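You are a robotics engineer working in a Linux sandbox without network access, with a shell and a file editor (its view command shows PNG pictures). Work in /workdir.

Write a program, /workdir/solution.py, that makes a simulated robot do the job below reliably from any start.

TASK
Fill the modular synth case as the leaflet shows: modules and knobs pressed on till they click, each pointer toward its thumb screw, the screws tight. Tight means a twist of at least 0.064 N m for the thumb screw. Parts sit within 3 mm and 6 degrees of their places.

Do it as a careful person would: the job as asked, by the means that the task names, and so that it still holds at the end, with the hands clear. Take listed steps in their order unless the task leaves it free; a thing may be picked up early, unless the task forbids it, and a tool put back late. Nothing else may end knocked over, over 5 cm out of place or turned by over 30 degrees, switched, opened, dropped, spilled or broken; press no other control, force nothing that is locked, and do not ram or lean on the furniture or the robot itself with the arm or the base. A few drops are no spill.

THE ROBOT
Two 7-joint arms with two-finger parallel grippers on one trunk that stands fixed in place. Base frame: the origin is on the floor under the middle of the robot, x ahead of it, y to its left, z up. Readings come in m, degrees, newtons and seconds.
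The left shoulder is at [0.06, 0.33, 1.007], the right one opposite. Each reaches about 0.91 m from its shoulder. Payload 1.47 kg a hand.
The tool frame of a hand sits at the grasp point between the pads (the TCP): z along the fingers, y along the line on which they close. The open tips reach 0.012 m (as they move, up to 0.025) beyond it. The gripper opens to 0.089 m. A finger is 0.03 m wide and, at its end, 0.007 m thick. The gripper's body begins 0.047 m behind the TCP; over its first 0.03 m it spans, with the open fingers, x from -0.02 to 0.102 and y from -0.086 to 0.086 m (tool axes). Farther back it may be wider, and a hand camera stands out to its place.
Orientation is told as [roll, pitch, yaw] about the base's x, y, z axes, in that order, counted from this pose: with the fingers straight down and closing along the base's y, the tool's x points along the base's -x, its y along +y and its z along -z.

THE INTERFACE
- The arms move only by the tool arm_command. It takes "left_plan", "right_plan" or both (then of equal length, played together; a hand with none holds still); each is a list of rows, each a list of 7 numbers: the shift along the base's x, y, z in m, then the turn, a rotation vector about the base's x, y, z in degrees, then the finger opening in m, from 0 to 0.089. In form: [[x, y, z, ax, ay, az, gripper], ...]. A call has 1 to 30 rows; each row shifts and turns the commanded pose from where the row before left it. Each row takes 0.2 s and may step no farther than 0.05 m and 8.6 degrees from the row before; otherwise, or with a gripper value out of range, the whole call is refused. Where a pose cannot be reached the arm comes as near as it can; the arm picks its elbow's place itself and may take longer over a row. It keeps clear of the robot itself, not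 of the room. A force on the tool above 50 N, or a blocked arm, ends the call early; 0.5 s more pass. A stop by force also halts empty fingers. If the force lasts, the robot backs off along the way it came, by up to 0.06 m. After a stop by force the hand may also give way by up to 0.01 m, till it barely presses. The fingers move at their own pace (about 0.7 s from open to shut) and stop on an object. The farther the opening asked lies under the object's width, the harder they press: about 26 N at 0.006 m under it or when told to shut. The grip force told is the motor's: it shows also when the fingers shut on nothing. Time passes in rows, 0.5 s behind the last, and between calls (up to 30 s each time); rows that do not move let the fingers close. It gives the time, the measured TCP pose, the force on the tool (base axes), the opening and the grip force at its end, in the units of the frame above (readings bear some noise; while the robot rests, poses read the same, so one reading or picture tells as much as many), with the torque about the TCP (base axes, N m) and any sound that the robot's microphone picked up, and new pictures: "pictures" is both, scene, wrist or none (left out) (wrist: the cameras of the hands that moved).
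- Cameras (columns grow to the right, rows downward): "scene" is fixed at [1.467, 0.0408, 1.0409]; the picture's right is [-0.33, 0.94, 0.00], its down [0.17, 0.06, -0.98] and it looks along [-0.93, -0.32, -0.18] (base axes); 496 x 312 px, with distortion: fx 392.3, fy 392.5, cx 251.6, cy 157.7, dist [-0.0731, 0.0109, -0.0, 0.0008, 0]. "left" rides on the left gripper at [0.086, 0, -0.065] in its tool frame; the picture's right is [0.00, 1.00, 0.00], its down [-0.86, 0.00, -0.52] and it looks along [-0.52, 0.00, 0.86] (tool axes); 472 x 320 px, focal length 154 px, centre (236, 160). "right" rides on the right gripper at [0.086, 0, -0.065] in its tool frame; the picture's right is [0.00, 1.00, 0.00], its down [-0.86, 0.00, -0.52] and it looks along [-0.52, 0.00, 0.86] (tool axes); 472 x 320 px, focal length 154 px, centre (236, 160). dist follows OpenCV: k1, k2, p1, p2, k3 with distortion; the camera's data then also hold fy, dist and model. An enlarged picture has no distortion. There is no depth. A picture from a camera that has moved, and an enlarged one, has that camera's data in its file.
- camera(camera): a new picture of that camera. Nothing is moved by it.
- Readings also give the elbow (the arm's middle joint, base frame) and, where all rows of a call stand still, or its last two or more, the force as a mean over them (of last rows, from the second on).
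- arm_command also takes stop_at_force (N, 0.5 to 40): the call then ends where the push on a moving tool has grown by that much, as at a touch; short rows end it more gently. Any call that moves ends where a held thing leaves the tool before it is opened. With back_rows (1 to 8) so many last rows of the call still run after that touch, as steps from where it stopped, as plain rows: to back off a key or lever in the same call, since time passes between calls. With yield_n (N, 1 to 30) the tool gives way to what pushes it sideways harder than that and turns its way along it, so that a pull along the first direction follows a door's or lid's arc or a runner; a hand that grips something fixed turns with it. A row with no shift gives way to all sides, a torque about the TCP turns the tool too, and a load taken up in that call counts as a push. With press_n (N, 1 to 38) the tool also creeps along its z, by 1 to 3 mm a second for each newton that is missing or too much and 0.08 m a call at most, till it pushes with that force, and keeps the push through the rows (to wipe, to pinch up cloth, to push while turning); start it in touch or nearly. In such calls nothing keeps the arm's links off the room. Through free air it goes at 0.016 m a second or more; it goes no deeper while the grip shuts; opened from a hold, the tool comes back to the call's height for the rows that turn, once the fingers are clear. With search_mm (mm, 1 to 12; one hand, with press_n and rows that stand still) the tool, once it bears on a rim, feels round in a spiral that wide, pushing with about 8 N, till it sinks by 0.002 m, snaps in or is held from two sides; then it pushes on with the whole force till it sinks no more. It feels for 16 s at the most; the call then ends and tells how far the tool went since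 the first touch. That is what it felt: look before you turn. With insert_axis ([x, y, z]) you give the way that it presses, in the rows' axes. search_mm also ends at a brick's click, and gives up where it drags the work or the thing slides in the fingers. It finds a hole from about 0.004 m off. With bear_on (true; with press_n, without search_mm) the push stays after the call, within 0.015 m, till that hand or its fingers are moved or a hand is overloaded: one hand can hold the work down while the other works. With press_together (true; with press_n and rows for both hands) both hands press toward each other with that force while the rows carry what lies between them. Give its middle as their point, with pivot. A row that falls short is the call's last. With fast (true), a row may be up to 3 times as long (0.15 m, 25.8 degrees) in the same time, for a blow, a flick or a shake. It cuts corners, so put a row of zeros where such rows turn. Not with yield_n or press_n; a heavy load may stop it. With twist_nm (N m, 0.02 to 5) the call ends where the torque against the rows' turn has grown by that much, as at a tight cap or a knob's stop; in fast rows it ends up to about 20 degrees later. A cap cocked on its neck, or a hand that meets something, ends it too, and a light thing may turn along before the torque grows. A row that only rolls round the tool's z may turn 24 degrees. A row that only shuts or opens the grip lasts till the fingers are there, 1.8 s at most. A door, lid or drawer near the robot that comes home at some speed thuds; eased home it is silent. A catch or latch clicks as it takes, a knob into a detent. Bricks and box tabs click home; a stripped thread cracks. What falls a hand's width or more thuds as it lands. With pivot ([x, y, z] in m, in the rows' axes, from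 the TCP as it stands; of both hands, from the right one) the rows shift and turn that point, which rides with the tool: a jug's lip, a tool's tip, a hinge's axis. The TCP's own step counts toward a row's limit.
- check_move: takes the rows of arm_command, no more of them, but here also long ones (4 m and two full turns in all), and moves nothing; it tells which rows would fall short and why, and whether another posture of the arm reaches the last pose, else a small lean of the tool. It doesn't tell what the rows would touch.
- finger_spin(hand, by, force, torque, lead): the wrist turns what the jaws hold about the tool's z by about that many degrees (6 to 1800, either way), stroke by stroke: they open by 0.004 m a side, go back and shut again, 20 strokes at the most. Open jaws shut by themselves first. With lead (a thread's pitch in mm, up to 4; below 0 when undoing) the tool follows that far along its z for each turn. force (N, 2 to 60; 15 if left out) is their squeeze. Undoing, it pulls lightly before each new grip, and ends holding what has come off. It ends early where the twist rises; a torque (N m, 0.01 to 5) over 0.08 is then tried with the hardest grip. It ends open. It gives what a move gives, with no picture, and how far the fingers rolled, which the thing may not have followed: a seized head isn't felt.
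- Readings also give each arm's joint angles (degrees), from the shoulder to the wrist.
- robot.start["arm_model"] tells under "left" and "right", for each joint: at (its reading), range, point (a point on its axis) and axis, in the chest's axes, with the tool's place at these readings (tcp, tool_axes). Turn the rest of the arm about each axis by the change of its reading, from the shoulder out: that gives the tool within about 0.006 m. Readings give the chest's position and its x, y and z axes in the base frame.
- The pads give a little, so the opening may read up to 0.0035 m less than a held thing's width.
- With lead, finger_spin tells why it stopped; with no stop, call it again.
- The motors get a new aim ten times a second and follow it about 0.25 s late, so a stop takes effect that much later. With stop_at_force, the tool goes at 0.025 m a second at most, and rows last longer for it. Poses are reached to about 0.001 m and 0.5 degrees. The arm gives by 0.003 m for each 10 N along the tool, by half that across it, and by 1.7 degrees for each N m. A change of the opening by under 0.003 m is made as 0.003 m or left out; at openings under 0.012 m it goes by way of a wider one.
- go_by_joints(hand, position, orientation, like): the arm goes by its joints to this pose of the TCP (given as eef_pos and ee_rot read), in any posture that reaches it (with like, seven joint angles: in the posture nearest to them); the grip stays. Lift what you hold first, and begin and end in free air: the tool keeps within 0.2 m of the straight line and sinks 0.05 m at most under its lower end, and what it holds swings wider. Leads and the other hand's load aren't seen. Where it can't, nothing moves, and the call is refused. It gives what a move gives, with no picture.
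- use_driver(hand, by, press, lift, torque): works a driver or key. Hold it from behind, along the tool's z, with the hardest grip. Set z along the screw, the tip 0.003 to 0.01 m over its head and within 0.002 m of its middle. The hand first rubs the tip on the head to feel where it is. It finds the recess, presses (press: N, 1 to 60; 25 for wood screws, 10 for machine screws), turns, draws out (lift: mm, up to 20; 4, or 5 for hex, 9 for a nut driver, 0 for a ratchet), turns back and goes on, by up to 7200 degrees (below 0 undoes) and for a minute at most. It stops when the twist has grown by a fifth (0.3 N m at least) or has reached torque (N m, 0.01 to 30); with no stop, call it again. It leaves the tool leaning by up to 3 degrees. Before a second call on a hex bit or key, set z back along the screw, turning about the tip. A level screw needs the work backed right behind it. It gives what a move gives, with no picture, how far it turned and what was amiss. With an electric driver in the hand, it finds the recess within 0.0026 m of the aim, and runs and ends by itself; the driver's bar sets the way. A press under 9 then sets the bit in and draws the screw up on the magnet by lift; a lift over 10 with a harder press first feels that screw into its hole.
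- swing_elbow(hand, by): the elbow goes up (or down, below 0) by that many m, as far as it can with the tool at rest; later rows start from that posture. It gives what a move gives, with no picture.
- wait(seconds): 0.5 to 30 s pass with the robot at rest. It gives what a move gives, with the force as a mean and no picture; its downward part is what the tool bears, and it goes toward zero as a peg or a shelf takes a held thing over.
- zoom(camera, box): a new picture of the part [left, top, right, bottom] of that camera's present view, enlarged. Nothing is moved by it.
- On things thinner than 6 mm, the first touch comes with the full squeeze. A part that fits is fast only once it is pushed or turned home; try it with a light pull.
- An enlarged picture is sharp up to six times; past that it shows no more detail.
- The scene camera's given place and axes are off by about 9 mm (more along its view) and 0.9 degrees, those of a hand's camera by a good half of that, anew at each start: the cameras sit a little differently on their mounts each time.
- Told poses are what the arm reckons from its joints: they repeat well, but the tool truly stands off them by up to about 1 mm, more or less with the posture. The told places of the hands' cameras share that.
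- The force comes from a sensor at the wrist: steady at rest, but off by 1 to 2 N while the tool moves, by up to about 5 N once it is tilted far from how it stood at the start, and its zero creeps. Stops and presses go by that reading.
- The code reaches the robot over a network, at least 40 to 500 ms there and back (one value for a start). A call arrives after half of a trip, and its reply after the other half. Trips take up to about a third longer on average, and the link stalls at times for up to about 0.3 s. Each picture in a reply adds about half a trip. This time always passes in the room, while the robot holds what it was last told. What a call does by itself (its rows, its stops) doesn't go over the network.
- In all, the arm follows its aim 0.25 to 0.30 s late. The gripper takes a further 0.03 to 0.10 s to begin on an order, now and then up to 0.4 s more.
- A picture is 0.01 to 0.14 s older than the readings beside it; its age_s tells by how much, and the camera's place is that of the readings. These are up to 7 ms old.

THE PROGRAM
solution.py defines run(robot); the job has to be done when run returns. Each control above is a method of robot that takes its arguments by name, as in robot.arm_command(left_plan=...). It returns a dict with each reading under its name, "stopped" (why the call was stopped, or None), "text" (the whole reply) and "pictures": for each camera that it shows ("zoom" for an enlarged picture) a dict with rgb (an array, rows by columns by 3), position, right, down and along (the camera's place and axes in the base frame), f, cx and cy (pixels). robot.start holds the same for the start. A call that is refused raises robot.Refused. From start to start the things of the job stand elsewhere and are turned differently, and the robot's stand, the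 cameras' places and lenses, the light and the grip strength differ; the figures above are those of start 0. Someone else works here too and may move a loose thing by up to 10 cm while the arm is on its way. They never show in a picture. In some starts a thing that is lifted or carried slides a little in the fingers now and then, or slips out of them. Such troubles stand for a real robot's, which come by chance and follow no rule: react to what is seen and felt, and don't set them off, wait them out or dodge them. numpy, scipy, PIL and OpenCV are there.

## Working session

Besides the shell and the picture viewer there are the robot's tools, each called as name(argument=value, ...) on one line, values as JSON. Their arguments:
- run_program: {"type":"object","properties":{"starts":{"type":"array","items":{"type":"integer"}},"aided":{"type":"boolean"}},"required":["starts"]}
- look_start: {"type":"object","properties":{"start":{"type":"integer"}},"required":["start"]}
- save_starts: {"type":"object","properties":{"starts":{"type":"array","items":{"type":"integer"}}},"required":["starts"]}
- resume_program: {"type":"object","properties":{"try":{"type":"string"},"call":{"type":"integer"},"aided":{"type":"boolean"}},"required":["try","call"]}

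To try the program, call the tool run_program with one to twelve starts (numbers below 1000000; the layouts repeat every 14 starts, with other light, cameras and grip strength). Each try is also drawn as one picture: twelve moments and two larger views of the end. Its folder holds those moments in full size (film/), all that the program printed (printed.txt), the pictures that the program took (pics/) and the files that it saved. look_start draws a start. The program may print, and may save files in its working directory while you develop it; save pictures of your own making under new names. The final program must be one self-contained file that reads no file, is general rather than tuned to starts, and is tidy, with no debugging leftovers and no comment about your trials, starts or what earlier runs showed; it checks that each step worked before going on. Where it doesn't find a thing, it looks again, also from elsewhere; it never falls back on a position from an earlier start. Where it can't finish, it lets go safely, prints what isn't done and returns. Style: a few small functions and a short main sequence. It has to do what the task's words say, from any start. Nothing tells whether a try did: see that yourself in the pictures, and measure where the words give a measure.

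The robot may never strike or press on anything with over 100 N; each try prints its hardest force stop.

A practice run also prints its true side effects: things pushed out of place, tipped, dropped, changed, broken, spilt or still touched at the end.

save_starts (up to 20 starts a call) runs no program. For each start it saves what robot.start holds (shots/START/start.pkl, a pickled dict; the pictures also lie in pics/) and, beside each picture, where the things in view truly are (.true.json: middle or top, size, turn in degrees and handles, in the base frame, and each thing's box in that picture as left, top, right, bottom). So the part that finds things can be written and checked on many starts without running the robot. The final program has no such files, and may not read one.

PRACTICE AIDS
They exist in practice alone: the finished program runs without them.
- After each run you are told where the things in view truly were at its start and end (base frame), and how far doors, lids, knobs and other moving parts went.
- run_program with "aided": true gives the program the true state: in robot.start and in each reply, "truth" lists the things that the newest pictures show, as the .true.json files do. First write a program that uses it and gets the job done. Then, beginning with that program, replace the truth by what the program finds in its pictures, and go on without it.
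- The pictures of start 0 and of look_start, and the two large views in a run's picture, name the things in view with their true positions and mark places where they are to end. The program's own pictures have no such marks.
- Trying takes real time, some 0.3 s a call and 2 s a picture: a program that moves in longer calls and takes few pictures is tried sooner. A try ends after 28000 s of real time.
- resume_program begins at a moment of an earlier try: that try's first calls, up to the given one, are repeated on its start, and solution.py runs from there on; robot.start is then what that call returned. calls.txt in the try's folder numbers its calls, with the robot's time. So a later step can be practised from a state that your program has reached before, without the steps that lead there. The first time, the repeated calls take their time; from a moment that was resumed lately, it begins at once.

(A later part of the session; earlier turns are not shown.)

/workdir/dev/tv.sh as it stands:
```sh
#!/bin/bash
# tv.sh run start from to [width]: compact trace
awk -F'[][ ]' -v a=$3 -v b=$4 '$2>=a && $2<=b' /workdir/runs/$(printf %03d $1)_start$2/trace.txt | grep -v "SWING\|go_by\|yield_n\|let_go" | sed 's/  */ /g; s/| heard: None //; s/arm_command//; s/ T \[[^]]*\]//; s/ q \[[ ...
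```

```bash
cd /workdir; dev/tv.sh 52 827 170 425 140 | grep -v SWING | grep -v "locate\|block 1.00\|block 0.9\|recover\|stand screw" | head -70
```

```text
[172] fit 117 case 0.96 [ 744.3 -172.8 751. ] d [ 0.5 0.4 -0.1 0. -0. 0.1]
[174] fit 118 filter 0.91 [ 695.2 -182.3 762.9] d [ 0.8 -0.1 0. -0. 0. -0.2]
[181] fit 120 screw 3 0.87 [ 474.4 -331. 737.1] d [-0.3 0.3 0.1 0. -0. 0.1]
[181] plan screw 3 w16 c0.35 t10@63 > t75@-75 block [ 556.2 -254.8 769.4] True 11.1s
[187] fit 121 screw 3 0.21 [ 474.6 -330.8 737.1] d [ 0.2 0.2 0. -0. 0. 0.8]
[187] !! TROUBLE the screw 3 is no longer where it was
[197] fit 123 screw 3 0.21 [ 473.9 -331.1 737.1] d [-0.5 -0.2 -0. 0. -0. -0.2]
[206] fit 124 screw 3 0.17 [ 474.2 -330.9 737.1] d [-0.2 0. 0. 0. -0. -0.9]
[227] fit 125 screw 3 0.68 [ 461.4 -419.7 737. ] d [ 0.7 -0.2 -2.5 90.4 2.5 -17.7]
[229] fit 126 screw 3 0.85 [ 461.6 -420.1 737. ] d [ 0.8 -0.6 -2.5 90.4 3.2 -17. ]
[229] plan screw 3 w21 c0.30 t10@-9 > t10@90 table [ 543.8 -109.4 755.9] False 164.7s
[234] fit 127 screw 3 0.34 [ 461. -419. 737.] d [-0.6 1.1 0. 0. 0. -1.1]
[234] !! TROUBLE the screw 3 is no longer where it was
[246] fit 129 screw 3 0.98 [ 462. -419.6 737.2] d [ 0.4 0.5 0.2 0. -0. -1.3]
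[246] plan screw 3 w21 c0.29 t20@-10 > t20@90 table [ 543.8 -110.2 757. ] False 114.1s
[256] fit 130 screw 3 0.29 [ 462. -419.4 737.2] d [ 0. 0.2 -0. -0. 0. 0.5]
[256] !! TROUBLE the screw 3 is no longer where it was
[269] fit 132 screw 3 0.98 [ 461.8 -419.8 737.2] d [-0.1 -0.2 -0. -0. 0. 0.2]
[269] tow screw 3
[282] *  {'stop_at_force': 3} | stop:  7 : touch F [0.3, 0.1, 0.5] p [0.4575, -0.423, 0.7695] w 0.0
[283] *  {'stop_at_force': 20} | stop: F [-0.9, -1.4, 6.3] p [0.4487, -0.4207, 0.7695] w 0.0
[293] fit 133 screw 3 0.95 [ 453.5 -418.2 737. ] d [-3.1 0.2 -0.2 -0. 0. 0.5]
[293] plan screw 3 w21 c0.30 t10@-9 > t10@-0 table [ 540.4 -106.1 755.9] False 100.0s
[297] fit 134 screw 3 0.28 [ 453. -417.8 737.1] d [-0.5 0.4 0. 0. -0. -1.6]
[297] !! TROUBLE the screw 3 is no longer where it was
[315] fit 136 screw 3 0.94 [ 453.6 -418.3 737. ] d [ 0.1 -0.1 -0. 0. -0. -0.4]
[315] plan screw 3 w21 c0.24 t10@-10 > t10@30 table [ 546.7 -104.4 758.1] False 54.4s
[320] fit 137 screw 3 0.32 [ 453.2 -419. 737. ] d [-0.3 -0.7 0. 0. -0. 2.8]
[320] !! TROUBLE the screw 3 is no longer where it was
[335] fit 139 screw 3 0.95 [ 453.2 -418.5 737. ] d [-0.4 -0.2 0. -0. 0. 0.3]
[335] tow screw 3
[340] *  {'stop_at_force': 3} | stop:  6 : touch F [0.4, 0.0, 0.8] p [0.4585, -0.4236, 0.7726] w 0.0
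[348] fit 140 screw 3 0.93 [ 447.5 -417.1 737. ] d [-0.1 0.4 -0. 0. -0. -1.2]
[348] plan screw 3 w16 c0.63 t50@-101 > t50@90 table [ 543.8 -109.6 756.3] False 80.0s
[359] fit 141 screw 3 0.84 [ 448. -417.5 737.1] d [ 0.5 -0.4 0. 0. -0. 0.2]
[360] *  {'stop_at_force': 3} | stop:  14 : touch F [0.7, 0.2, 0.6] p [0.4492, -0.414, 0.7578] w 0.0248
[379] fit 142 screw 3 held 0.91 [ 543.7 -105.8 758.5] d [-0. -0.4 -4. -5.8 -0.1 0.4]
[382] set_down
[383] *  {'stop_at_force': 3} | stop:  11 : touch F [0.8, 0.0, 0.8] p [0.5436, -0.1115, 0.7571] w 0.016
[395] fit 143 screw 3 0.91 [ 545.4 -105.6 737. ] d [1.8 0.4 2.9 0.1 0. 0.2]
[395] plan screw 3 w16 c0.36 t10@-90 > t75@-75 block [ 485. -256.6 769. ] True 1.5s
[403] fit 144 screw 3 0.89 [ 545.8 -106.6 737.2] d [ 0.4 -0.9 0.2 0. -0. -0.7]
[404] *  {'stop_at_force': 3} | stop:  13 : touch F [0.4, 0.0, 1.0] p [0.5464, -0.087, 0.7576] w 0.0248
[404] !! TROUBLE the hand met something on its way to the screw 3
[421] fit 146 screw 3 0.88 [ 545.7 -105.6 737.2] d [-0.1 0.9 -0. 0. 0. 0.6]
[421] plan screw 3 w16 c0.35 t10@-90 > t75@-60 block [ 552.2 -256.6 769.4] True 1.4s
```

```bash
cd /workdir && ls && wc -l src/*.py && cat src/45_look.py
```

```text
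build.sh
dev
lst.py
mont.py
pics
runs
shots
solution.py
src
src_v1
src_v10
src_v11
src_v12
src_v2
src_v3
src_v4
src_v5
src_v6
src_v7
src_v8
src_v9
start0
   63 src/00_head.py
  171 src/10_shapes.py
  108 src/20_vision.py
  118 src/25_chart.py
   63 src/30_arm.py
  169 src/35_hand.py
  192 src/40_plan.py
  253 src/45_look.py
  277 src/50_skills.py
   91 src/60_main.py
 1505 total


# ---------------------------------------------------------------- looking

SURVEY = ((21, 480, 10, (-30, 12)), (3, 480, 10, (-30, 12)), (3, 660, 35, (15,)), (21, 660, 35, (15,)), (39, 660, 35, (15,)),
          (39, 480, 10, (-20, 12)))
TOPS = np.array([0, 16, 39.7])
ON_LEVEL, IN_PLACE = (3, 3, .5, .01, .01, 5), (1, 1, .2, .01, .01, 5)
SLIDES = ((0, 0), (3, 0), (6, 0), (-3, 0), (-6, 0), (0, 7), (0, -7), (4, 12), (4, -12))


def overhead(arm, azimuth, radius, tilt):
    """A pose of the tool above everything that stands on the table."""
    return shift(*arm.linkage.shoulder) @ turn(Z, azimuth) @ shift(radius, 0, 55) @ lean(0, tilt)


def survey(arm):
    """Pictures of the whole workplace."""
    views = []
    for azimuth, radius, tilt, aims in SURVEY:
        arm.travel(overhead(arm, azimuth, radius, tilt))
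        views += [arm.view((arm.tool @ arm.mount)[:3, 3] + put(turn(Z, azimuth), (aim, 0, -100)), 43) for aim in aims]
    return views


def finger_views(arm):
    """Pictures of the open and of the nearly shut fingers."""
    arm.travel(shift(*arm.linkage.shoulder) @ turn(Z, 45) @ shift(700, 0, -40) @ lean(20, 45))
    arm.grip(WIDEST)
    views = [arm.view(put(arm.tool, (0, y, 4)), 19) for y in (-44, 44)]
    arm.grip(20)
    arm.follow(rest=2)
    views.append(arm.view(put(arm.tool, (0, 0, 19)), 21))
    arm.grip(WIDEST)
    return views


def calibrate(arm, fingers, views, names=()):
    """Corrects the camera's place on the hand, by the fingers and by some things in the views; gives how much higher those are."""
    def scene(x):
        things = [(SHAPES[name], arm.places[name] @ twist(np.r_[u, v, x[6], 0, 0, yaw])) for name, (u, v, yaw) in zip(names, x[7:].reshape(-1, 3))]
        sights = [(view, *view.hand, []) for view in fingers] + [(view, *thing, [view.hand]) for view in views for thing in things]
        return [(view, shape, view.camera @ inv(view.camera @ twist(x[:6])) @ T, others) for view, shape, T, others in sights]

    reaches = (4, 3, 2, 1.5, 1, .6, .4) if names else (12, 8, 8, 4, 4, 2, 2, 1, 1, .5, .5, .3)
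    x, share = align(scene, [5, 5, 5, .4, .4, .4] + [3] * (1 + 3 * len(names)), reaches)
    if share < .35:
        raise Trouble('the camera could not be calibrated')
    arm.mount = arm.mount @ twist(x[:6])
    for view in (*fingers, *views):
        view.camera = view.camera @ twist(x[:6])
    return x[6]


def open_cells(arm, name, grid):
    """The cells on which the middle of a thing may rest: within reach, on a wide top, and clear of all but much smaller things."""
    others = [thing for thing in arm.things(name, *arm.riders(name)) if thing[0].radius > .6 * SHAPES[name].radius]
    borne = hidden(grid.reshape(-1, 3) - 4 * Z, 1e5 * Z, [thing for thing in others if thing[0].radius > 30])
    covered = hidden(grid.reshape(-1, 3) + 3 * Z, 1e5 * Z, others).reshape(grid.shape[:2])
    margin = 1 + 2 * int(6 / norm(grid[0, 1] - grid[0, 0]))
    covered = cv2.dilate(covered.astype(np.uint8), np.ones((margin, margin))) > 0
    return borne.reshape(covered.shape) & ~covered & (norm((grid - arm.linkage.shoulder)[..., :2], axis=2) < 930)


def pointed(view, T):
    """The pose of a knob, turned about its axis till its pointer lies on the spoke of its top that stands out most."""
    spokes = np.stack([circle(0, 0, 17, radius, 120) for radius in range(3, 9)], 1)
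    colours = view.sample(view.pixels(put(T, spokes))).mean(1)
    narrow, wide = (gaussian_filter1d(colours, width, axis=0, mode='wrap') for width in (2, 8))
    return T @ turn(Z, 3 * norm(narrow - wide, axis=1).argmax() - 90)


def best_fit(arm, name, starts, views, spread=ON_LEVEL, axes=np.eye(4)):
    """The pose that fits best, of those reached from the starts, and the share of its edges that agree."""
    riders, fits = arm.riders(name), []
    parts = [(SHAPES[name], np.eye(4)), *((SHAPES[rider], SEATS[rider][1]) for rider in riders if rider in BAYS)]
    reaches = (2, 1.5, 1, .6) if SHAPES[name].radius < 30 else (4, 3, 2, 1.5, 1, 1)[2 * (name in arm.bases):]
    around = arm.things(name, *riders, 'table', 'wall', 'fence') + [(SHAPES[n], arm.tool @ inv(arm.grasp)) for n in {arm.held} - {None, name}]
    for T in starts:
        others = around + [(SHAPES[n], T @ inv(arm.places[name]) @ arm.places[n]) for n in riders if n not in BAYS]
        fits.append(fit(parts, T, views, others, spread, reaches, axes))
        if name in KNOBS and name != arm.held and T[2, 2] > .6:
            fits.append(fit(parts, pointed(views[0], fits[-1][0]), views, others, spread, reaches, axes))
    fits.append((None, 0))
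    return fits[np.argmax([share + .03 * (rank == 0) for rank, (_, share) in enumerate(fits)])]


def sightings(arm, name, chart, ways, most, apart=25, free=True):
    """The best scores and poses of a thing in a chart. The leaflet faces the work; some things look alike from both ends."""
    found = chart.candidates(SHAPES[name], ways, free & open_cells(arm, name, chart.grid), apart)
    if name == 'leaflet':
        found = ((score, T) for score, T in found if put(inv(T), chart.grid.mean((0, 1)))[2] > 0)
    found = list(islice(found, most))
    if name in ('case', 'block'):
        found = [(score, T @ turn(Z, flip)) for score, T in found[:1] for flip in (0, 180)]
    if name == 'block' and name in arm.places:
        found = [(score, T) for score, T in found if T[:3, 0] @ arm.places[name][:3, 0] > 0]
    if name in KNOBS and name in arm.places:
        found = [(score, T @ shift(z=17) @ DOWN if T[:2, 2] @ arm.places[name][:2, 2] < -.2 else T) for score, T in found]
    return found


def ranked(arm, name, views, found):
    """The poses of the sightings, the likeliest first; a screw is too small for its edges to be told in a survey."""
    worth = [score * (1 if name in SCREWS else best_fit(arm, name, [T], views)[1] ** 2) for score, T in found]
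    return [found[k][1] for k in np.argsort(worth)[::-1]]


def take_stock(arm, views, names):
    """Finds things that rest on the table, roughly."""
    chart = Chart(views, arm.grid, arm.white)
    for name in names:
        found = sightings(arm, name, chart, rests(name)[:3 if name in BAYS else 1], 1 if name == 'leaflet' else 10)
        if not found:
            raise Trouble(f'the {name} was not found')
        T = ranked(arm, name, views, found)[0]
        arm.places[name] = best_fit(arm, name, [T], views)[0] if name == 'case' else T


def find_table(arm, views):
    """Finds the table's height, at which the views of the case agree best."""
    def sharpness(z):
        grid = level_grid(np.r_[arm.places['case'][:2, 3], z], (150, 150), 2.5)
        return Chart(views, grid, arm.white).match(SHAPES['case'], np.eye(4))[0].max()

    arm.grid[..., 2] = arm.places['table'][2, 3] = rough = rough_height(views, arm.grid)
    take_stock(arm, views, ['case'])
    arm.grid[..., 2] = arm.places['table'][2, 3] = max(rough + np.arange(-28, 29, 4), key=sharpness)


def close_view(arm, name, side, margin=20):
    """Goes to where the camera looks down on a thing, from some side, and takes a picture of it, if it can get there."""
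    shape = SHAPES[name]
    middle = put(arm.places[name], shape.middle)
    azimuth, back = heading(middle - arm.linkage.shoulder), shift(-40, 0, -110 - shape.radius / 3)
    tools = arm.raised([shift(*middle) @ lean(azimuth + a, tilt, side) @ back for tilt in (15, 0, 30, -15, 45, 60) for a in (0, -45)])
    q, good = arm.linkage.solve(tools)
    good &= arm.room(tools, q, arm.opening, arm.things()) > 15
    if good.any():
        roomy = arm.room(tools, q, arm.opening, arm.things(*LOOSE, 'table')) > 40
        arm.travel(tools[np.argmax(good * (1 + 2 * roomy + (q[:, 3] < 155)))])
        return arm.view(middle, shape.radius + margin)


def refit(arm, name, view):
    """Corrects the recorded place of a thing by a view, which has to show it, or the case that it sits in, there."""
    T, share = best_fit(arm, name, [arm.places[name]], [view], IN_PLACE)
    if share > .55:
        arm.note(name, T)
    elif arm.bases.get(name) == 'case':
        refit(arm, 'case', view)
    else:
        raise Trouble(f'the {name} is no longer where it was')


def recognise(arm, name, view):
    """The pose near its recorded place at which a close view shows a thing best, and the share of its edges that agree.

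    From above, a screw on its tip looks much like one on its head, so that rare way is weighed only after failures."""
    shape, T = SHAPES[name], arm.places[name]
    if name in arm.bases:
        return best_fit(arm, name, [T], [view], IN_PLACE)
    ways = rests(name)[:-1] if name in SCREWS and arm.failures < 2 else rests(name)
    tops = arm.grid[0, 0, 2] + TOPS
    middle = np.r_[put(T, shape.middle)[:2], tops[np.argmin(abs(tops - put(T, shape.corners)[:, 2].min()))]]
    chart = Chart([view], level_grid(middle, [shape.radius + 25] * 2, 1 if shape.radius < 30 else 2), arm.white)
    found = [s for way in ways for s in sightings(arm, name, chart, [way], 4, shape.radius / 12, norm(chart.grid - middle, axis=2) < 30)]
    return best_fit(arm, name, [*(start for _, start in sorted(found, key=lambda s: -s[0])), T], [view])


def tumbled(arm, name, views):
    """The like for a thing that may lie on others or lean on them, by views from two sides."""
    shape, T = SHAPES[name], arm.places[name]
    size, starts = shape.radius / 7, [T]
    tilts = [turn(axis, 40) for axis in circle(0, 0, 0, 1, 8)] + [turn(Y, angle) for angle in (140, 180, 220)]
    ways = rests(name) + [resting(shape, tilt) for tilt in tilts]
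    for top, view in product(arm.grid[0, 0, 2] + np.arange(0, 40, 13), views):
        chart = Chart([view], level_grid(np.r_[put(T, shape.middle)[:2], top], [shape.radius + 25] * 2, 1 if size < 4 else 3), arm.white)
        found = [sighting for way in ways for sighting in islice(chart.candidates(shape, [way], True, size), 1)]
        starts += [start for _, start in sorted(found, key=lambda sighting: -sighting[0])[:7]]
    spread = (size, size, 10, 20, 20, 10)
    starts = np.array([fit([(shape, np.eye(4))], start, views, [], spread, size * np.array([1.5, 1, 1, .7, .5]))[0] for start in starts])
    bearers = [thing for thing in arm.things(name) if thing[0].radius > 30]
    touching = abs(separation(starts[:, None] @ shape.frames, shape.halves, bearers)) < 7
    return best_fit(arm, name, starts[touching], views, spread)


def inspections(arm, name):
    """The fits of a thing near its recorded place: by a close view from one side, from another, and by both."""
    views = []
    for view in filter(None, (close_view(arm, name, side) for side in (0, 60))):
        views.append(view)
        yield recognise(arm, name, view)
    if len(views) == 2 and name in (*BAYS, *KNOBS) and name not in arm.bases:
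        yield tumbled(arm, name, views)


def confirm(arm, name, guesses, sure, fair=.6):
    """Whether a thing is near one of the guessed poses; has a close look at each till it is sure."""
    best, found = arm.places[name], False
    for guess in guesses:
        arm.note(name, guess)
        for T, share in inspections(arm, name):
            if share > sure:
                arm.note(name, T)
                return True
            if share > fair:
                best, fair, found = T, share, True
    arm.note(name, best)
    return found


def likeliest(arm, name, views, grid):
    """The poses at which a thing may rest, on the table or on top of the other things, the likeliest first."""
    found = []
    for top in TOPS[:1 if name in ('case', 'block') else 3]:
        found += sightings(arm, name, Chart(views, grid + top * Z, arm.white), rests(name), 8)
    return ranked(arm, name, views, found)


def guesses(arm, name):
    """Where a loose thing may be: at its recorded place, else round about that, else anywhere."""
    yield arm.places[name]
    around = level_grid(np.r_[arm.places[name][:2, 3], arm.grid[0, 0, 2]], [SHAPES[name].radius + 120] * 2, 2)
    views = list(filter(None, (close_view(arm, name, side, 130) for side in (60, -60))))
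    yield from likeliest(arm, name, views, around)[:2]
    yield from likeliest(arm, name, survey(arm), arm.grid)[:5 + arm.failures]


def locate(arm, name):
    """Measures the place of a thing, and searches for it where it is not."""
    if name in arm.bases:
        if confirm(arm, name, [arm.places[name]], .55):
            return
        locate(arm, arm.bases[name])
        if confirm(arm, name, [arm.places[name]], .55):
            return
        del arm.bases[name]
    if not confirm(arm, name, guesses(arm, name), .7):
        raise Trouble(f'the {name} was not found')


def check_hold(arm):
    """Measures how the held thing sits in the fingers; it may have sagged or swung between the pads."""
    shape, T = SHAPES[arm.held], arm.tool @ inv(arm.grasp)
    view = arm.view(put(T, shape.middle), shape.radius + 8)
    pads = arm.tool @ shift(z=18)
    starts = [shift(z=-sag) @ pads @ turn(Y, swing) @ inv(pads) @ T for sag, swing in SLIDES]
    spread = (.2, .3, 3, 1, 2, 3) if arm.held in KNOBS else (3, .3, 3, 1.5, 8, 3)
    T, share = best_fit(arm, arm.held, starts, [view], spread, turn(Z, heading(pads[:3, 1]) - 90))
    if share < (.5 if arm.held in KNOBS else .6) or abs(arm.opening - arm.width) > 2.2:
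        raise Trouble(f'the {arm.held} does not sit well in the fingers')
    arm.grasp = inv(T) @ arm.tool
```

```bash
cd /workdir && cat src/00_head.py src/10_shapes.py src/20_vision.py
```

```text
"""Fills the modular synth case with the right arm. Lengths are in mm, angles in degrees."""
from contextlib import suppress
from functools import cache
from itertools import count, islice, product

import cv2
import numpy as np
from numpy.linalg import inv, norm
from scipy.ndimage import gaussian_filter1d, maximum_filter1d
from scipy.spatial import ConvexHull
from scipy.spatial.transform import Rotation


class Trouble(Exception):
    """A step did not work."""


# ---------------------------------------------------------------- poses

X, Y, Z = np.eye(3)
DOWN = np.diag([1., -1, -1, 1])


def pose(point=(0, 0, 0), axes=np.eye(3)):
    T = np.eye(4)
    T[:3, :3], T[:3, 3] = axes, point
    return T


def shift(x=0, y=0, z=0):
    return pose((x, y, z))


def twist(v):
    return pose(v[:3], Rotation.from_rotvec(v[3:], degrees=True).as_matrix())


def turn(axis, angle):
    return twist(np.r_[0, 0, 0, axis * angle])


def put(T, points):
    return np.asarray(points) @ T[:3, :3].T + T[:3, 3]


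def gap(A, B):
    """The shift and the turn that lead from pose A to pose B, in the base's axes."""
    spin = Rotation.from_matrix(B[..., :3, :3] @ np.swapaxes(A[..., :3, :3], -1, -2))
    return np.concatenate([B[..., :3, 3] - A[..., :3, 3], spin.as_rotvec(degrees=True)], -1)


def near(A, B, distance, angle):
    d = gap(A, B)
    return norm(d[:3]) < distance and norm(d[3:]) < angle


def heading(v):
    return np.degrees(np.arctan2(v[1], v[0]))


def lean(azimuth, tilt, roll=0):
    """Tool axes with the fingers tilted from straight down toward the azimuth."""
    return turn(Z, azimuth) @ turn(Y, -tilt) @ turn(Z, roll) @ DOWN


# ---------------------------------------------------------------- shapes

def block(x, y, z, bevel=0):
    """Corners of a box; a single number is a half size about zero."""
    spans = np.array([(-s, s) if np.isscalar(s) else s for s in (x, y, z)], float)
    corners = np.array(list(product(*spans)))
    inward = np.sign(spans.mean(1) - corners) * bevel
    return np.vstack([corners + inward * (1 - axis) for axis in np.eye(3)])


def circle(x, y, z, radius, n=24):
    a = np.arange(n) * 2 * np.pi / n
    return np.c_[x + radius * np.cos(a), y + radius * np.sin(a), np.full(n, z)]


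def lathe(*profile, y=0):
    return np.vstack([circle(0, y, z, radius, 24 if radius > 4 else 12) for radius, z in profile])


def line(a, b, step=3, faces=(Z, -Z)):
    """Edge samples: place, direction and the normals of the two faces that meet there."""
    a, b = np.array(a, float), np.array(b, float)
    n = max(1, round(norm(b - a) / step))
    places = a + (np.arange(n)[:, None] + .5) / n * (b - a)
    return np.stack([places, *(np.tile(v, (n, 1)) for v in ((b - a) / norm(b - a), *faces))], 1)


def loop(points, step=3):
    return np.vstack([line(a, b, step) for a, b in zip(points, np.roll(points, 1, 0))])


class Shape:
    """Convex solids (colour, corners), with the edges of the sharp ones and with the marks that are printed on them."""

    def __init__(self, sharp, blunt=(), marks=(), step=3, most=99):
        self.colours, hulls = zip(*((colour, ConvexHull(corners)) for colour, corners in (*sharp, *blunt)))
        self.planes = [np.unique(h.equations.round(6), axis=0) for h in hulls]
        self.frames = np.array([pose((h.max_bound + h.min_bound) / 2) for h in hulls])
        self.halves = np.array([(h.max_bound - h.min_bound) / 2 for h in hulls])
        self.corners = np.vstack([h.points[h.vertices] for h in hulls])
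        self.middle = (self.corners.max(0) + self.corners.min(0)) / 2
        self.radius = norm(self.corners - self.middle, axis=1).max()
        edges = [np.zeros((0, 4, 3)), *marks]
        for hull in hulls[:len(sharp)]:
            normals = hull.equations[:, :3]
            for (i, k), j in np.ndenumerate(hull.neighbors):
                if i < j and normals[i] @ normals[j] < .9999:
                    a, b = hull.points[np.delete(hull.simplices[i], k)]
                    edges.append(line(a, b, max(step, norm(b - a) / most), normals[[i, j]]))
        self.edges = np.vstack(edges)

    def crossings(self, starts, ends):
        """Where the lines from the starts (0) to the ends (1) enter and leave each solid."""
        spans = []
        for planes in self.planes:
            outside = starts @ planes[:, :3].T + planes[:, 3] + .15
            rate = (ends - starts) @ planes[:, :3].T + 1e-9
            spans.append([np.where(rate < 0, -outside / rate, -np.inf).max(1), np.where(rate > 0, -outside / rate, np.inf).min(1)])
        return np.swapaxes(spans, 0, 1)


def case_shape():
    marks = [loop(circle(x, SCREW_Y, 38, 1.65, 12)) for x in BAYS.values()]
    for s in (1, -1):
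        marks += [line((-72, s * y, 38), (72, s * y, 38), 4) for y in (48.6, 66.7)]
        marks += [loop(circle(s * x, -51.3, 40.2, 4.65, 12)) for x in (85, 98.2)]
        marks += [line((s * 76.4, y - 7, 40), (s * 76.4, y + 7, 40)) for y in (57, -57)]
    cheeks = [('brown', block(x, 69, (0, 44), 1)) for x in ((-119, -107), (107, 119))]
    walls = [('grey', block(107, y, (0, 37.2))) for y in ((-66.7, -48.5), (48.5, 66.7))]
    walls += [('black', block(x, 64.2, (0, 40))) for x in ((-107, -76.4), (76.4, 107))]
    walls += [(None, block((x - 2, x + 2), 48.5, (0, 34))) for x in DIVIDERS] + [(None, block(107, 60, (0, 8)))]
    return Shape(cheeks, walls, marks, 4)


def module_shape(colour, half, shaft):
    sharp = [('grey', block(half - 2.6, 45.5, (.15, 30))), (colour, block(half, 64.25, (30, 31.7))),
             ('black', block(13, (-26, -14), (31, 51.7), .9))]
    marks = [loop(circle(0, SCREW_Y, 31.7, 2.5, 12))]
    marks += [loop(circle(s * half * .44, -51.3, 31.8, 4.65, 12)) for s in (1, -1)]
    return Shape(sharp, [('grey', lathe((3, 32), (3, 46), y=SHAFT_Y))] * shaft, marks, 2, 16)


def knob_shape(colour):
    marks = [line((x, .8, 17.1), (x, 9.2, 17.1), .8) for x in (-.95, .95)] + [loop(circle(0, 0, 17, 9.2)), loop(circle(0, 0, 0, 3.2))]
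    return Shape([(colour, lathe((9.8, 0), (9.8, 16), (9.2, 17)))], [('grey', block(1, (0, 9.2), (16, 17.2)))], marks, 2)


def finger_shape(x, y, z, radius):
    """A flat piece of a finger, its end at z with rounded corners."""
    rim = np.vstack([circle(s * (x - radius), z - radius, 0, radius, 16) for s in (1, -1)])[:, :2]
    return np.array([(u, v, w) for (u, w), v in product([*rim, (x, z - 38), (-x, z - 38)], y)])


def finger_tip(opening):
    """How far the finger tips reach beyond the TCP."""
    return np.sqrt(55 ** 2 - (opening / 2 - 9) ** 2) - 29.7


@cache
def hand_shape(opening):
    y, z = opening / 2, finger_tip(opening)
    sharp, blunt = [], [block(26, 52, (-80, -46)), block(38, 52, (-150, -80)), block((-60, -30), 18, (-119, -80))]
    for side in ((1, 1, 1), (1, -1, 1)):
        sharp += [side * finger_shape(half, (y + a, y + b), z - back, r) for half, a, b, back, r in FINGER]
        blunt += [side * block(15, (y + 2, y + 20), (z - 66, z - 38)), side * block(8, (y + 15, y + 43), (z - 88, z - 46))]
    return Shape([('black', s) for s in sharp], [('black', s) for s in blunt], (), 1)


FINGER = [(14.6, 0, 1.5, 1, 3), (16, 1.5, 6.9, 0, 4), (8.5, 6.9, 12.9, 7.5, 7)]
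WIDEST, GAPE, SPIN_REACH = 88, 9, 712
POSTURE_LIMITS = (-90, -40, -25, 30, -125, -35, -180), (90, 180, 25, 180, 125, 180, 180)
MIDDLE_POSTURE = np.array([25, 10, 0, 100, 0, 70])
SCREW_Y, SHAFT_Y, DIVIDERS = 56, 18, (-15.24, 25.4)
BAYS = {'oscillator': -45.72, 'noise': 5.08, 'filter': 50.8}
KNOBS = {'blue knob': 'oscillator', 'red knob': 'filter'}
SCREWS = ('screw 1', 'screw 2', 'screw 3')
LOOSE = ('case', *BAYS, 'block', *KNOBS, *SCREWS)
SEATS = {**{name: ('case', shift(x, 0, 8)) for name, x in BAYS.items()},
         **{name: (module, shift(0, SCREW_Y, 31.7)) for name, module in zip(SCREWS, BAYS)},
         **{name: (module, shift(0, SHAFT_Y, 34.5)) for name, module in KNOBS.items()}}
SCREW = [('grey', lathe((7.3, 0), (7.9, .7), (7.9, 12.3), (7.3, 13))), ('steel', lathe((.9, -8), (1.9, -6.6), (1.9, 0)))]
SHAPES = {
    'leaflet': Shape([('grey', block(210, (0, 320), (-3, 0)))], [(None, block(208, (2, 318), (-150, -2)))], (), 8),
    'case': case_shape(),
    'oscillator': module_shape('blue', 30.3, True),
    'noise': module_shape('green', 20.15, False),
    'filter': module_shape('red', 25.2, True),
    'block': Shape([('brown', block(54, 18, (0, 16)))], (), [loop(circle(x, 0, 16, 2.6, 12)) for x in (-36, 0, 36)]),
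    **{name: knob_shape(name.split()[0]) for name in KNOBS},
    **dict.fromkeys(SCREWS, Shape(SCREW, (), [loop(circle(0, 0, z, 7.25), .5) for z in (-.1, 13)], 1)),
    'fence': Shape([], [(None, block((-2000, 0), (0, 320), (-150, 0)))]),
    'wall': Shape([], [(None, block(2000, (193, 700), 2000))]),
    'table': Shape([], [(None, block(2000, 2000, (-500, -3)))]),
}
WRIST = Shape([], [(None, block(*spans)) for spans in (((70, 110), 22, (-100, -60)), ((30, 95), 10, (-150, -90)),
                                                       (44, 44, (-230, -150)), (50, 50, (-295, -230)))])


def separation(frames, halves, things):
    """The least gap between the things (shape, pose) and each set of boxes (frames, half sizes); below zero they overlap."""
    if len(frames) > 200:
        return np.concatenate([separation(part, halves, things) for part in np.array_split(frames, 2)])
    others = inv(np.vstack([T @ shape.frames for shape, T in things]))
    sizes = np.vstack([shape.halves for shape, _ in things])
    middles = np.tensordot(frames[..., 3], others[:, :3], (-1, -1))
    gaps = norm(np.maximum(abs(middles) - sizes, 0), axis=-1) - norm(halves, axis=1)[:, None]
    i, j, k = np.nonzero(gaps < 20)
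    R = others[k, :3, :3] @ frames[i, j, :3, :3]
    own = R.transpose(0, 2, 1)
    axes = np.concatenate([0 * own + np.eye(3), own, np.cross(np.eye(3)[:, None], own[:, None]).reshape(-1, 9, 3)], 1)
    spans = abs(axes @ middles[i, j, k, :, None]) - abs(axes) @ sizes[k, :, None] - abs(axes @ R) @ halves[j, :, None]
    lengths = norm(axes, axis=2)
    gaps[i, j, k] = np.where(lengths > .05, spans[..., 0] / (lengths + 1e-9), -99).max(1)
    return gaps.min((1, 2))


def resting(shape, T):
    """The pose of a shape that is turned so and touches a level top under its middle."""
    return shift(*-put(T, shape.middle)[:2], -put(T, shape.corners)[:, 2].min()) @ T


def rests(name, teetering=False):
    """The ways in which a thing can rest on a level top, the usual one first; also those from which it tips into one of them."""
    if name == 'leaflet':
        return [turn(X, 56)]
    tilts = {**dict.fromkeys(SCREWS, [90, 180] + ([115] if teetering else [51, 0])),
             **dict.fromkeys(KNOBS, [0, 90, 180] + teetering * [25, 115]), **dict.fromkeys(BAYS, [0, 85, -85])}
    pitches = (name in BAYS) * ([-166 if name == 'noise' else -171] + teetering * [52, -52])
    return [resting(SHAPES[name], T) for T in (*(turn(Y, a) for a in tilts.get(name, [0])), *(turn(X, a) for a in pitches))]


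# ---------------------------------------------------------------- fitting shapes to pictures

class View:
    """A picture of the hand's camera, with the camera's pose and the hand that may hide things in it."""

    def __init__(self, picture, camera, hand):
        self.rgb = picture['rgb'].astype(np.float32)
        self.f, self.centre = picture['f'], np.array([picture['cx'], picture['cy']]) - .5
        self.camera, self.hand = camera, hand

    def pixels(self, points):
        p = put(inv(self.camera), points)
        return p[..., :2] / np.maximum(p[..., 2:], 1) * self.f + self.centre

    def shows(self, pixels):
        return ((pixels > 2) & (pixels < np.array(self.rgb.shape[1::-1]) - 3)).all(-1)

    def unhidden(self):
        """One at the pixels that the hand does not cover, else zero."""
        rows, columns = self.rgb.shape[:2]
        u, v = np.meshgrid(np.arange(4, columns, 8), np.arange(4, rows, 8))
        rays = put(self.camera, np.stack([u - self.centre[0], v - self.centre[1], 0 * u + self.f], -1).reshape(-1, 3))
        free = ~hidden(rays, self.camera[:3, 3], [self.hand]).reshape(u.shape)
        return cv2.resize(cv2.erode(free.astype(np.float32), np.ones((3, 3))), (columns, rows))

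    def sample(self, pixels):
        return cv2.remap(self.rgb, pixels.astype(np.float32), None, cv2.INTER_LINEAR, borderMode=cv2.BORDER_REPLICATE)


def hidden(points, eye, things, beyond=0):
    """Whether the things cut the lines of sight to the points, or their sequels by that many lengths."""
    if len(points) > 4000:
        return np.concatenate([hidden(part, eye, things, beyond) for part in np.array_split(points, 2)])
    cut = np.zeros(len(points), bool)
    for shape, T in things:
        enter, leave = shape.crossings(put(inv(T), points), put(inv(T), eye))
        cut |= (np.maximum(enter, -beyond) < np.minimum(leave, 1)).any(0)
    return cut


def outline(shape, T, eye, others=(), beyond=0):
    """The outline and the marks of a shape, as far as they can be seen from the eye."""
    rays = put(inv(T), eye) - shape.edges[:, 0]
    one, other = np.einsum('nfi,ni->fn', shape.edges[:, 2:], rays / norm(rays, axis=1)[:, None])
    edges = shape.edges[(one * other < 0) & ((one != -other) | (abs(one) > .3))]
    return edges[~hidden(put(T, edges[:, 0]), eye, [(shape, T), *others], beyond)]


def find_edges(view, T, edges, reach, dark):
    """Looks across each edge for the picture's own: gives its normal, its place along that, and its strength."""
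    at, ahead, out = (view.pixels(put(T, edges[:, 0] + .1 * v)) for v in (0, edges[:, 1], edges[:, 2] + edges[:, 3]))
    along = (ahead - at) / (norm(ahead - at, axis=1)[:, None] + 1e-9)
    across = along[:, ::-1] * (-1, 1)
    across[((out - at) * across).sum(1) < 0] *= -1
    step = max(.5, reach / 12)
    offsets = np.arange(-16, 17) * step
    spots = at[:, None] + offsets[:, None] * across[:, None]
    profile = np.mean([view.sample(spots + k * max(1, step) * along[:, None]) for k in range(-2, 3)], 0)
    slope = gaussian_filter1d(profile, max(1, .8 / step), axis=1, order=1)
    strength = np.maximum(slope.mean(2), 0) if dark else norm(slope, axis=2)
    peaks = (strength >= np.roll(strength, 1, 1)) & (strength >= np.roll(strength, -1, 1)) & (abs(offsets) <= reach)
    best = np.argmax(peaks * np.sqrt(strength) * np.exp(-(offsets / reach) ** 2), 1).clip(1, 31)
    a, b, c = (strength[np.arange(len(at)), best + k] for k in (-1, 0, 1))
    offset = offsets[best] + step * np.clip(.5 * (a - c) / np.minimum(a - 2 * b + c, -1e-6), -.5, .5)
    return across, (at * across).sum(1) + offset, peaks.any(1) * np.clip(b / 4, 0, 1)


def align(scene, spread, reaches):
    """Finds the unknowns that put the edges of shapes on those in the pictures, and the share of edges that agree.

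    scene(x) lists (view, shape, pose, things that may hide it); spread tells how far each unknown may be from zero."""
    x, prior, share = np.zeros(len(spread)), np.diag(np.array(spread, float) ** -2), 0
    for reach in reaches:
        found = []
        for (view, shape, T, others), *nudged in zip(scene(x), *(scene(x + d) for d in np.eye(len(x)) * .01)):
            eye, fingers = view.camera[:3, 3], shape is view.hand[0]
            edges = outline(shape, T, eye, others, 3 * fingers)
            edges = edges[view.shows(view.pixels(put(T, edges[:, 0])))]
            if len(edges) > 4:
                width = max(2, reach * view.f / norm(put(T, edges[:, 0].mean(0)) - eye))
                across, target, weight = find_edges(view, T, edges, width, fingers)
                places = np.array([(view.pixels(put(P, edges[:, 0])) * across).sum(1) for P in (T, *(n[2] for n in nudged))])
                found.append(((places[1:] - places[0]).T / .01, places[0] - target, weight, np.full(len(edges), width)))
        if not found:
            return x, 0
        J, miss, weight, width = (np.concatenate(v) for v in zip(*found))
        step = np.zeros(len(x))
        for softness in (.6, .6, .3, .3, .3):
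            w = weight / (1 + ((miss + J @ step) / (softness * width)) ** 2) ** 2 / (width / 2) ** 2
            step = np.linalg.solve(J.T @ (J * w[:, None]) + prior, -J.T @ (w * miss) - prior @ x)
        x += step
        share = np.mean(np.minimum(2 * weight, 1) * (abs(miss + J @ step) < width / 2))
    return x, share


def fit(parts, T, views, others, spread, reaches, axes=np.eye(4)):
    """Refines the pose of a thing made of parts (shape, pose on it); spread is told along and about the axes given."""
    frame = pose(put(T, parts[0][0].middle), axes[:3, :3])
    local = inv(frame) @ T

    def scene(x):
        things = [(shape, frame @ twist(x) @ local @ seat) for shape, seat in parts]
        return [(view, *thing, [view.hand, *things, *others]) for view in views for thing in things]

    x, share = align(scene, spread, reaches)
    return frame @ twist(x) @ local, share
```

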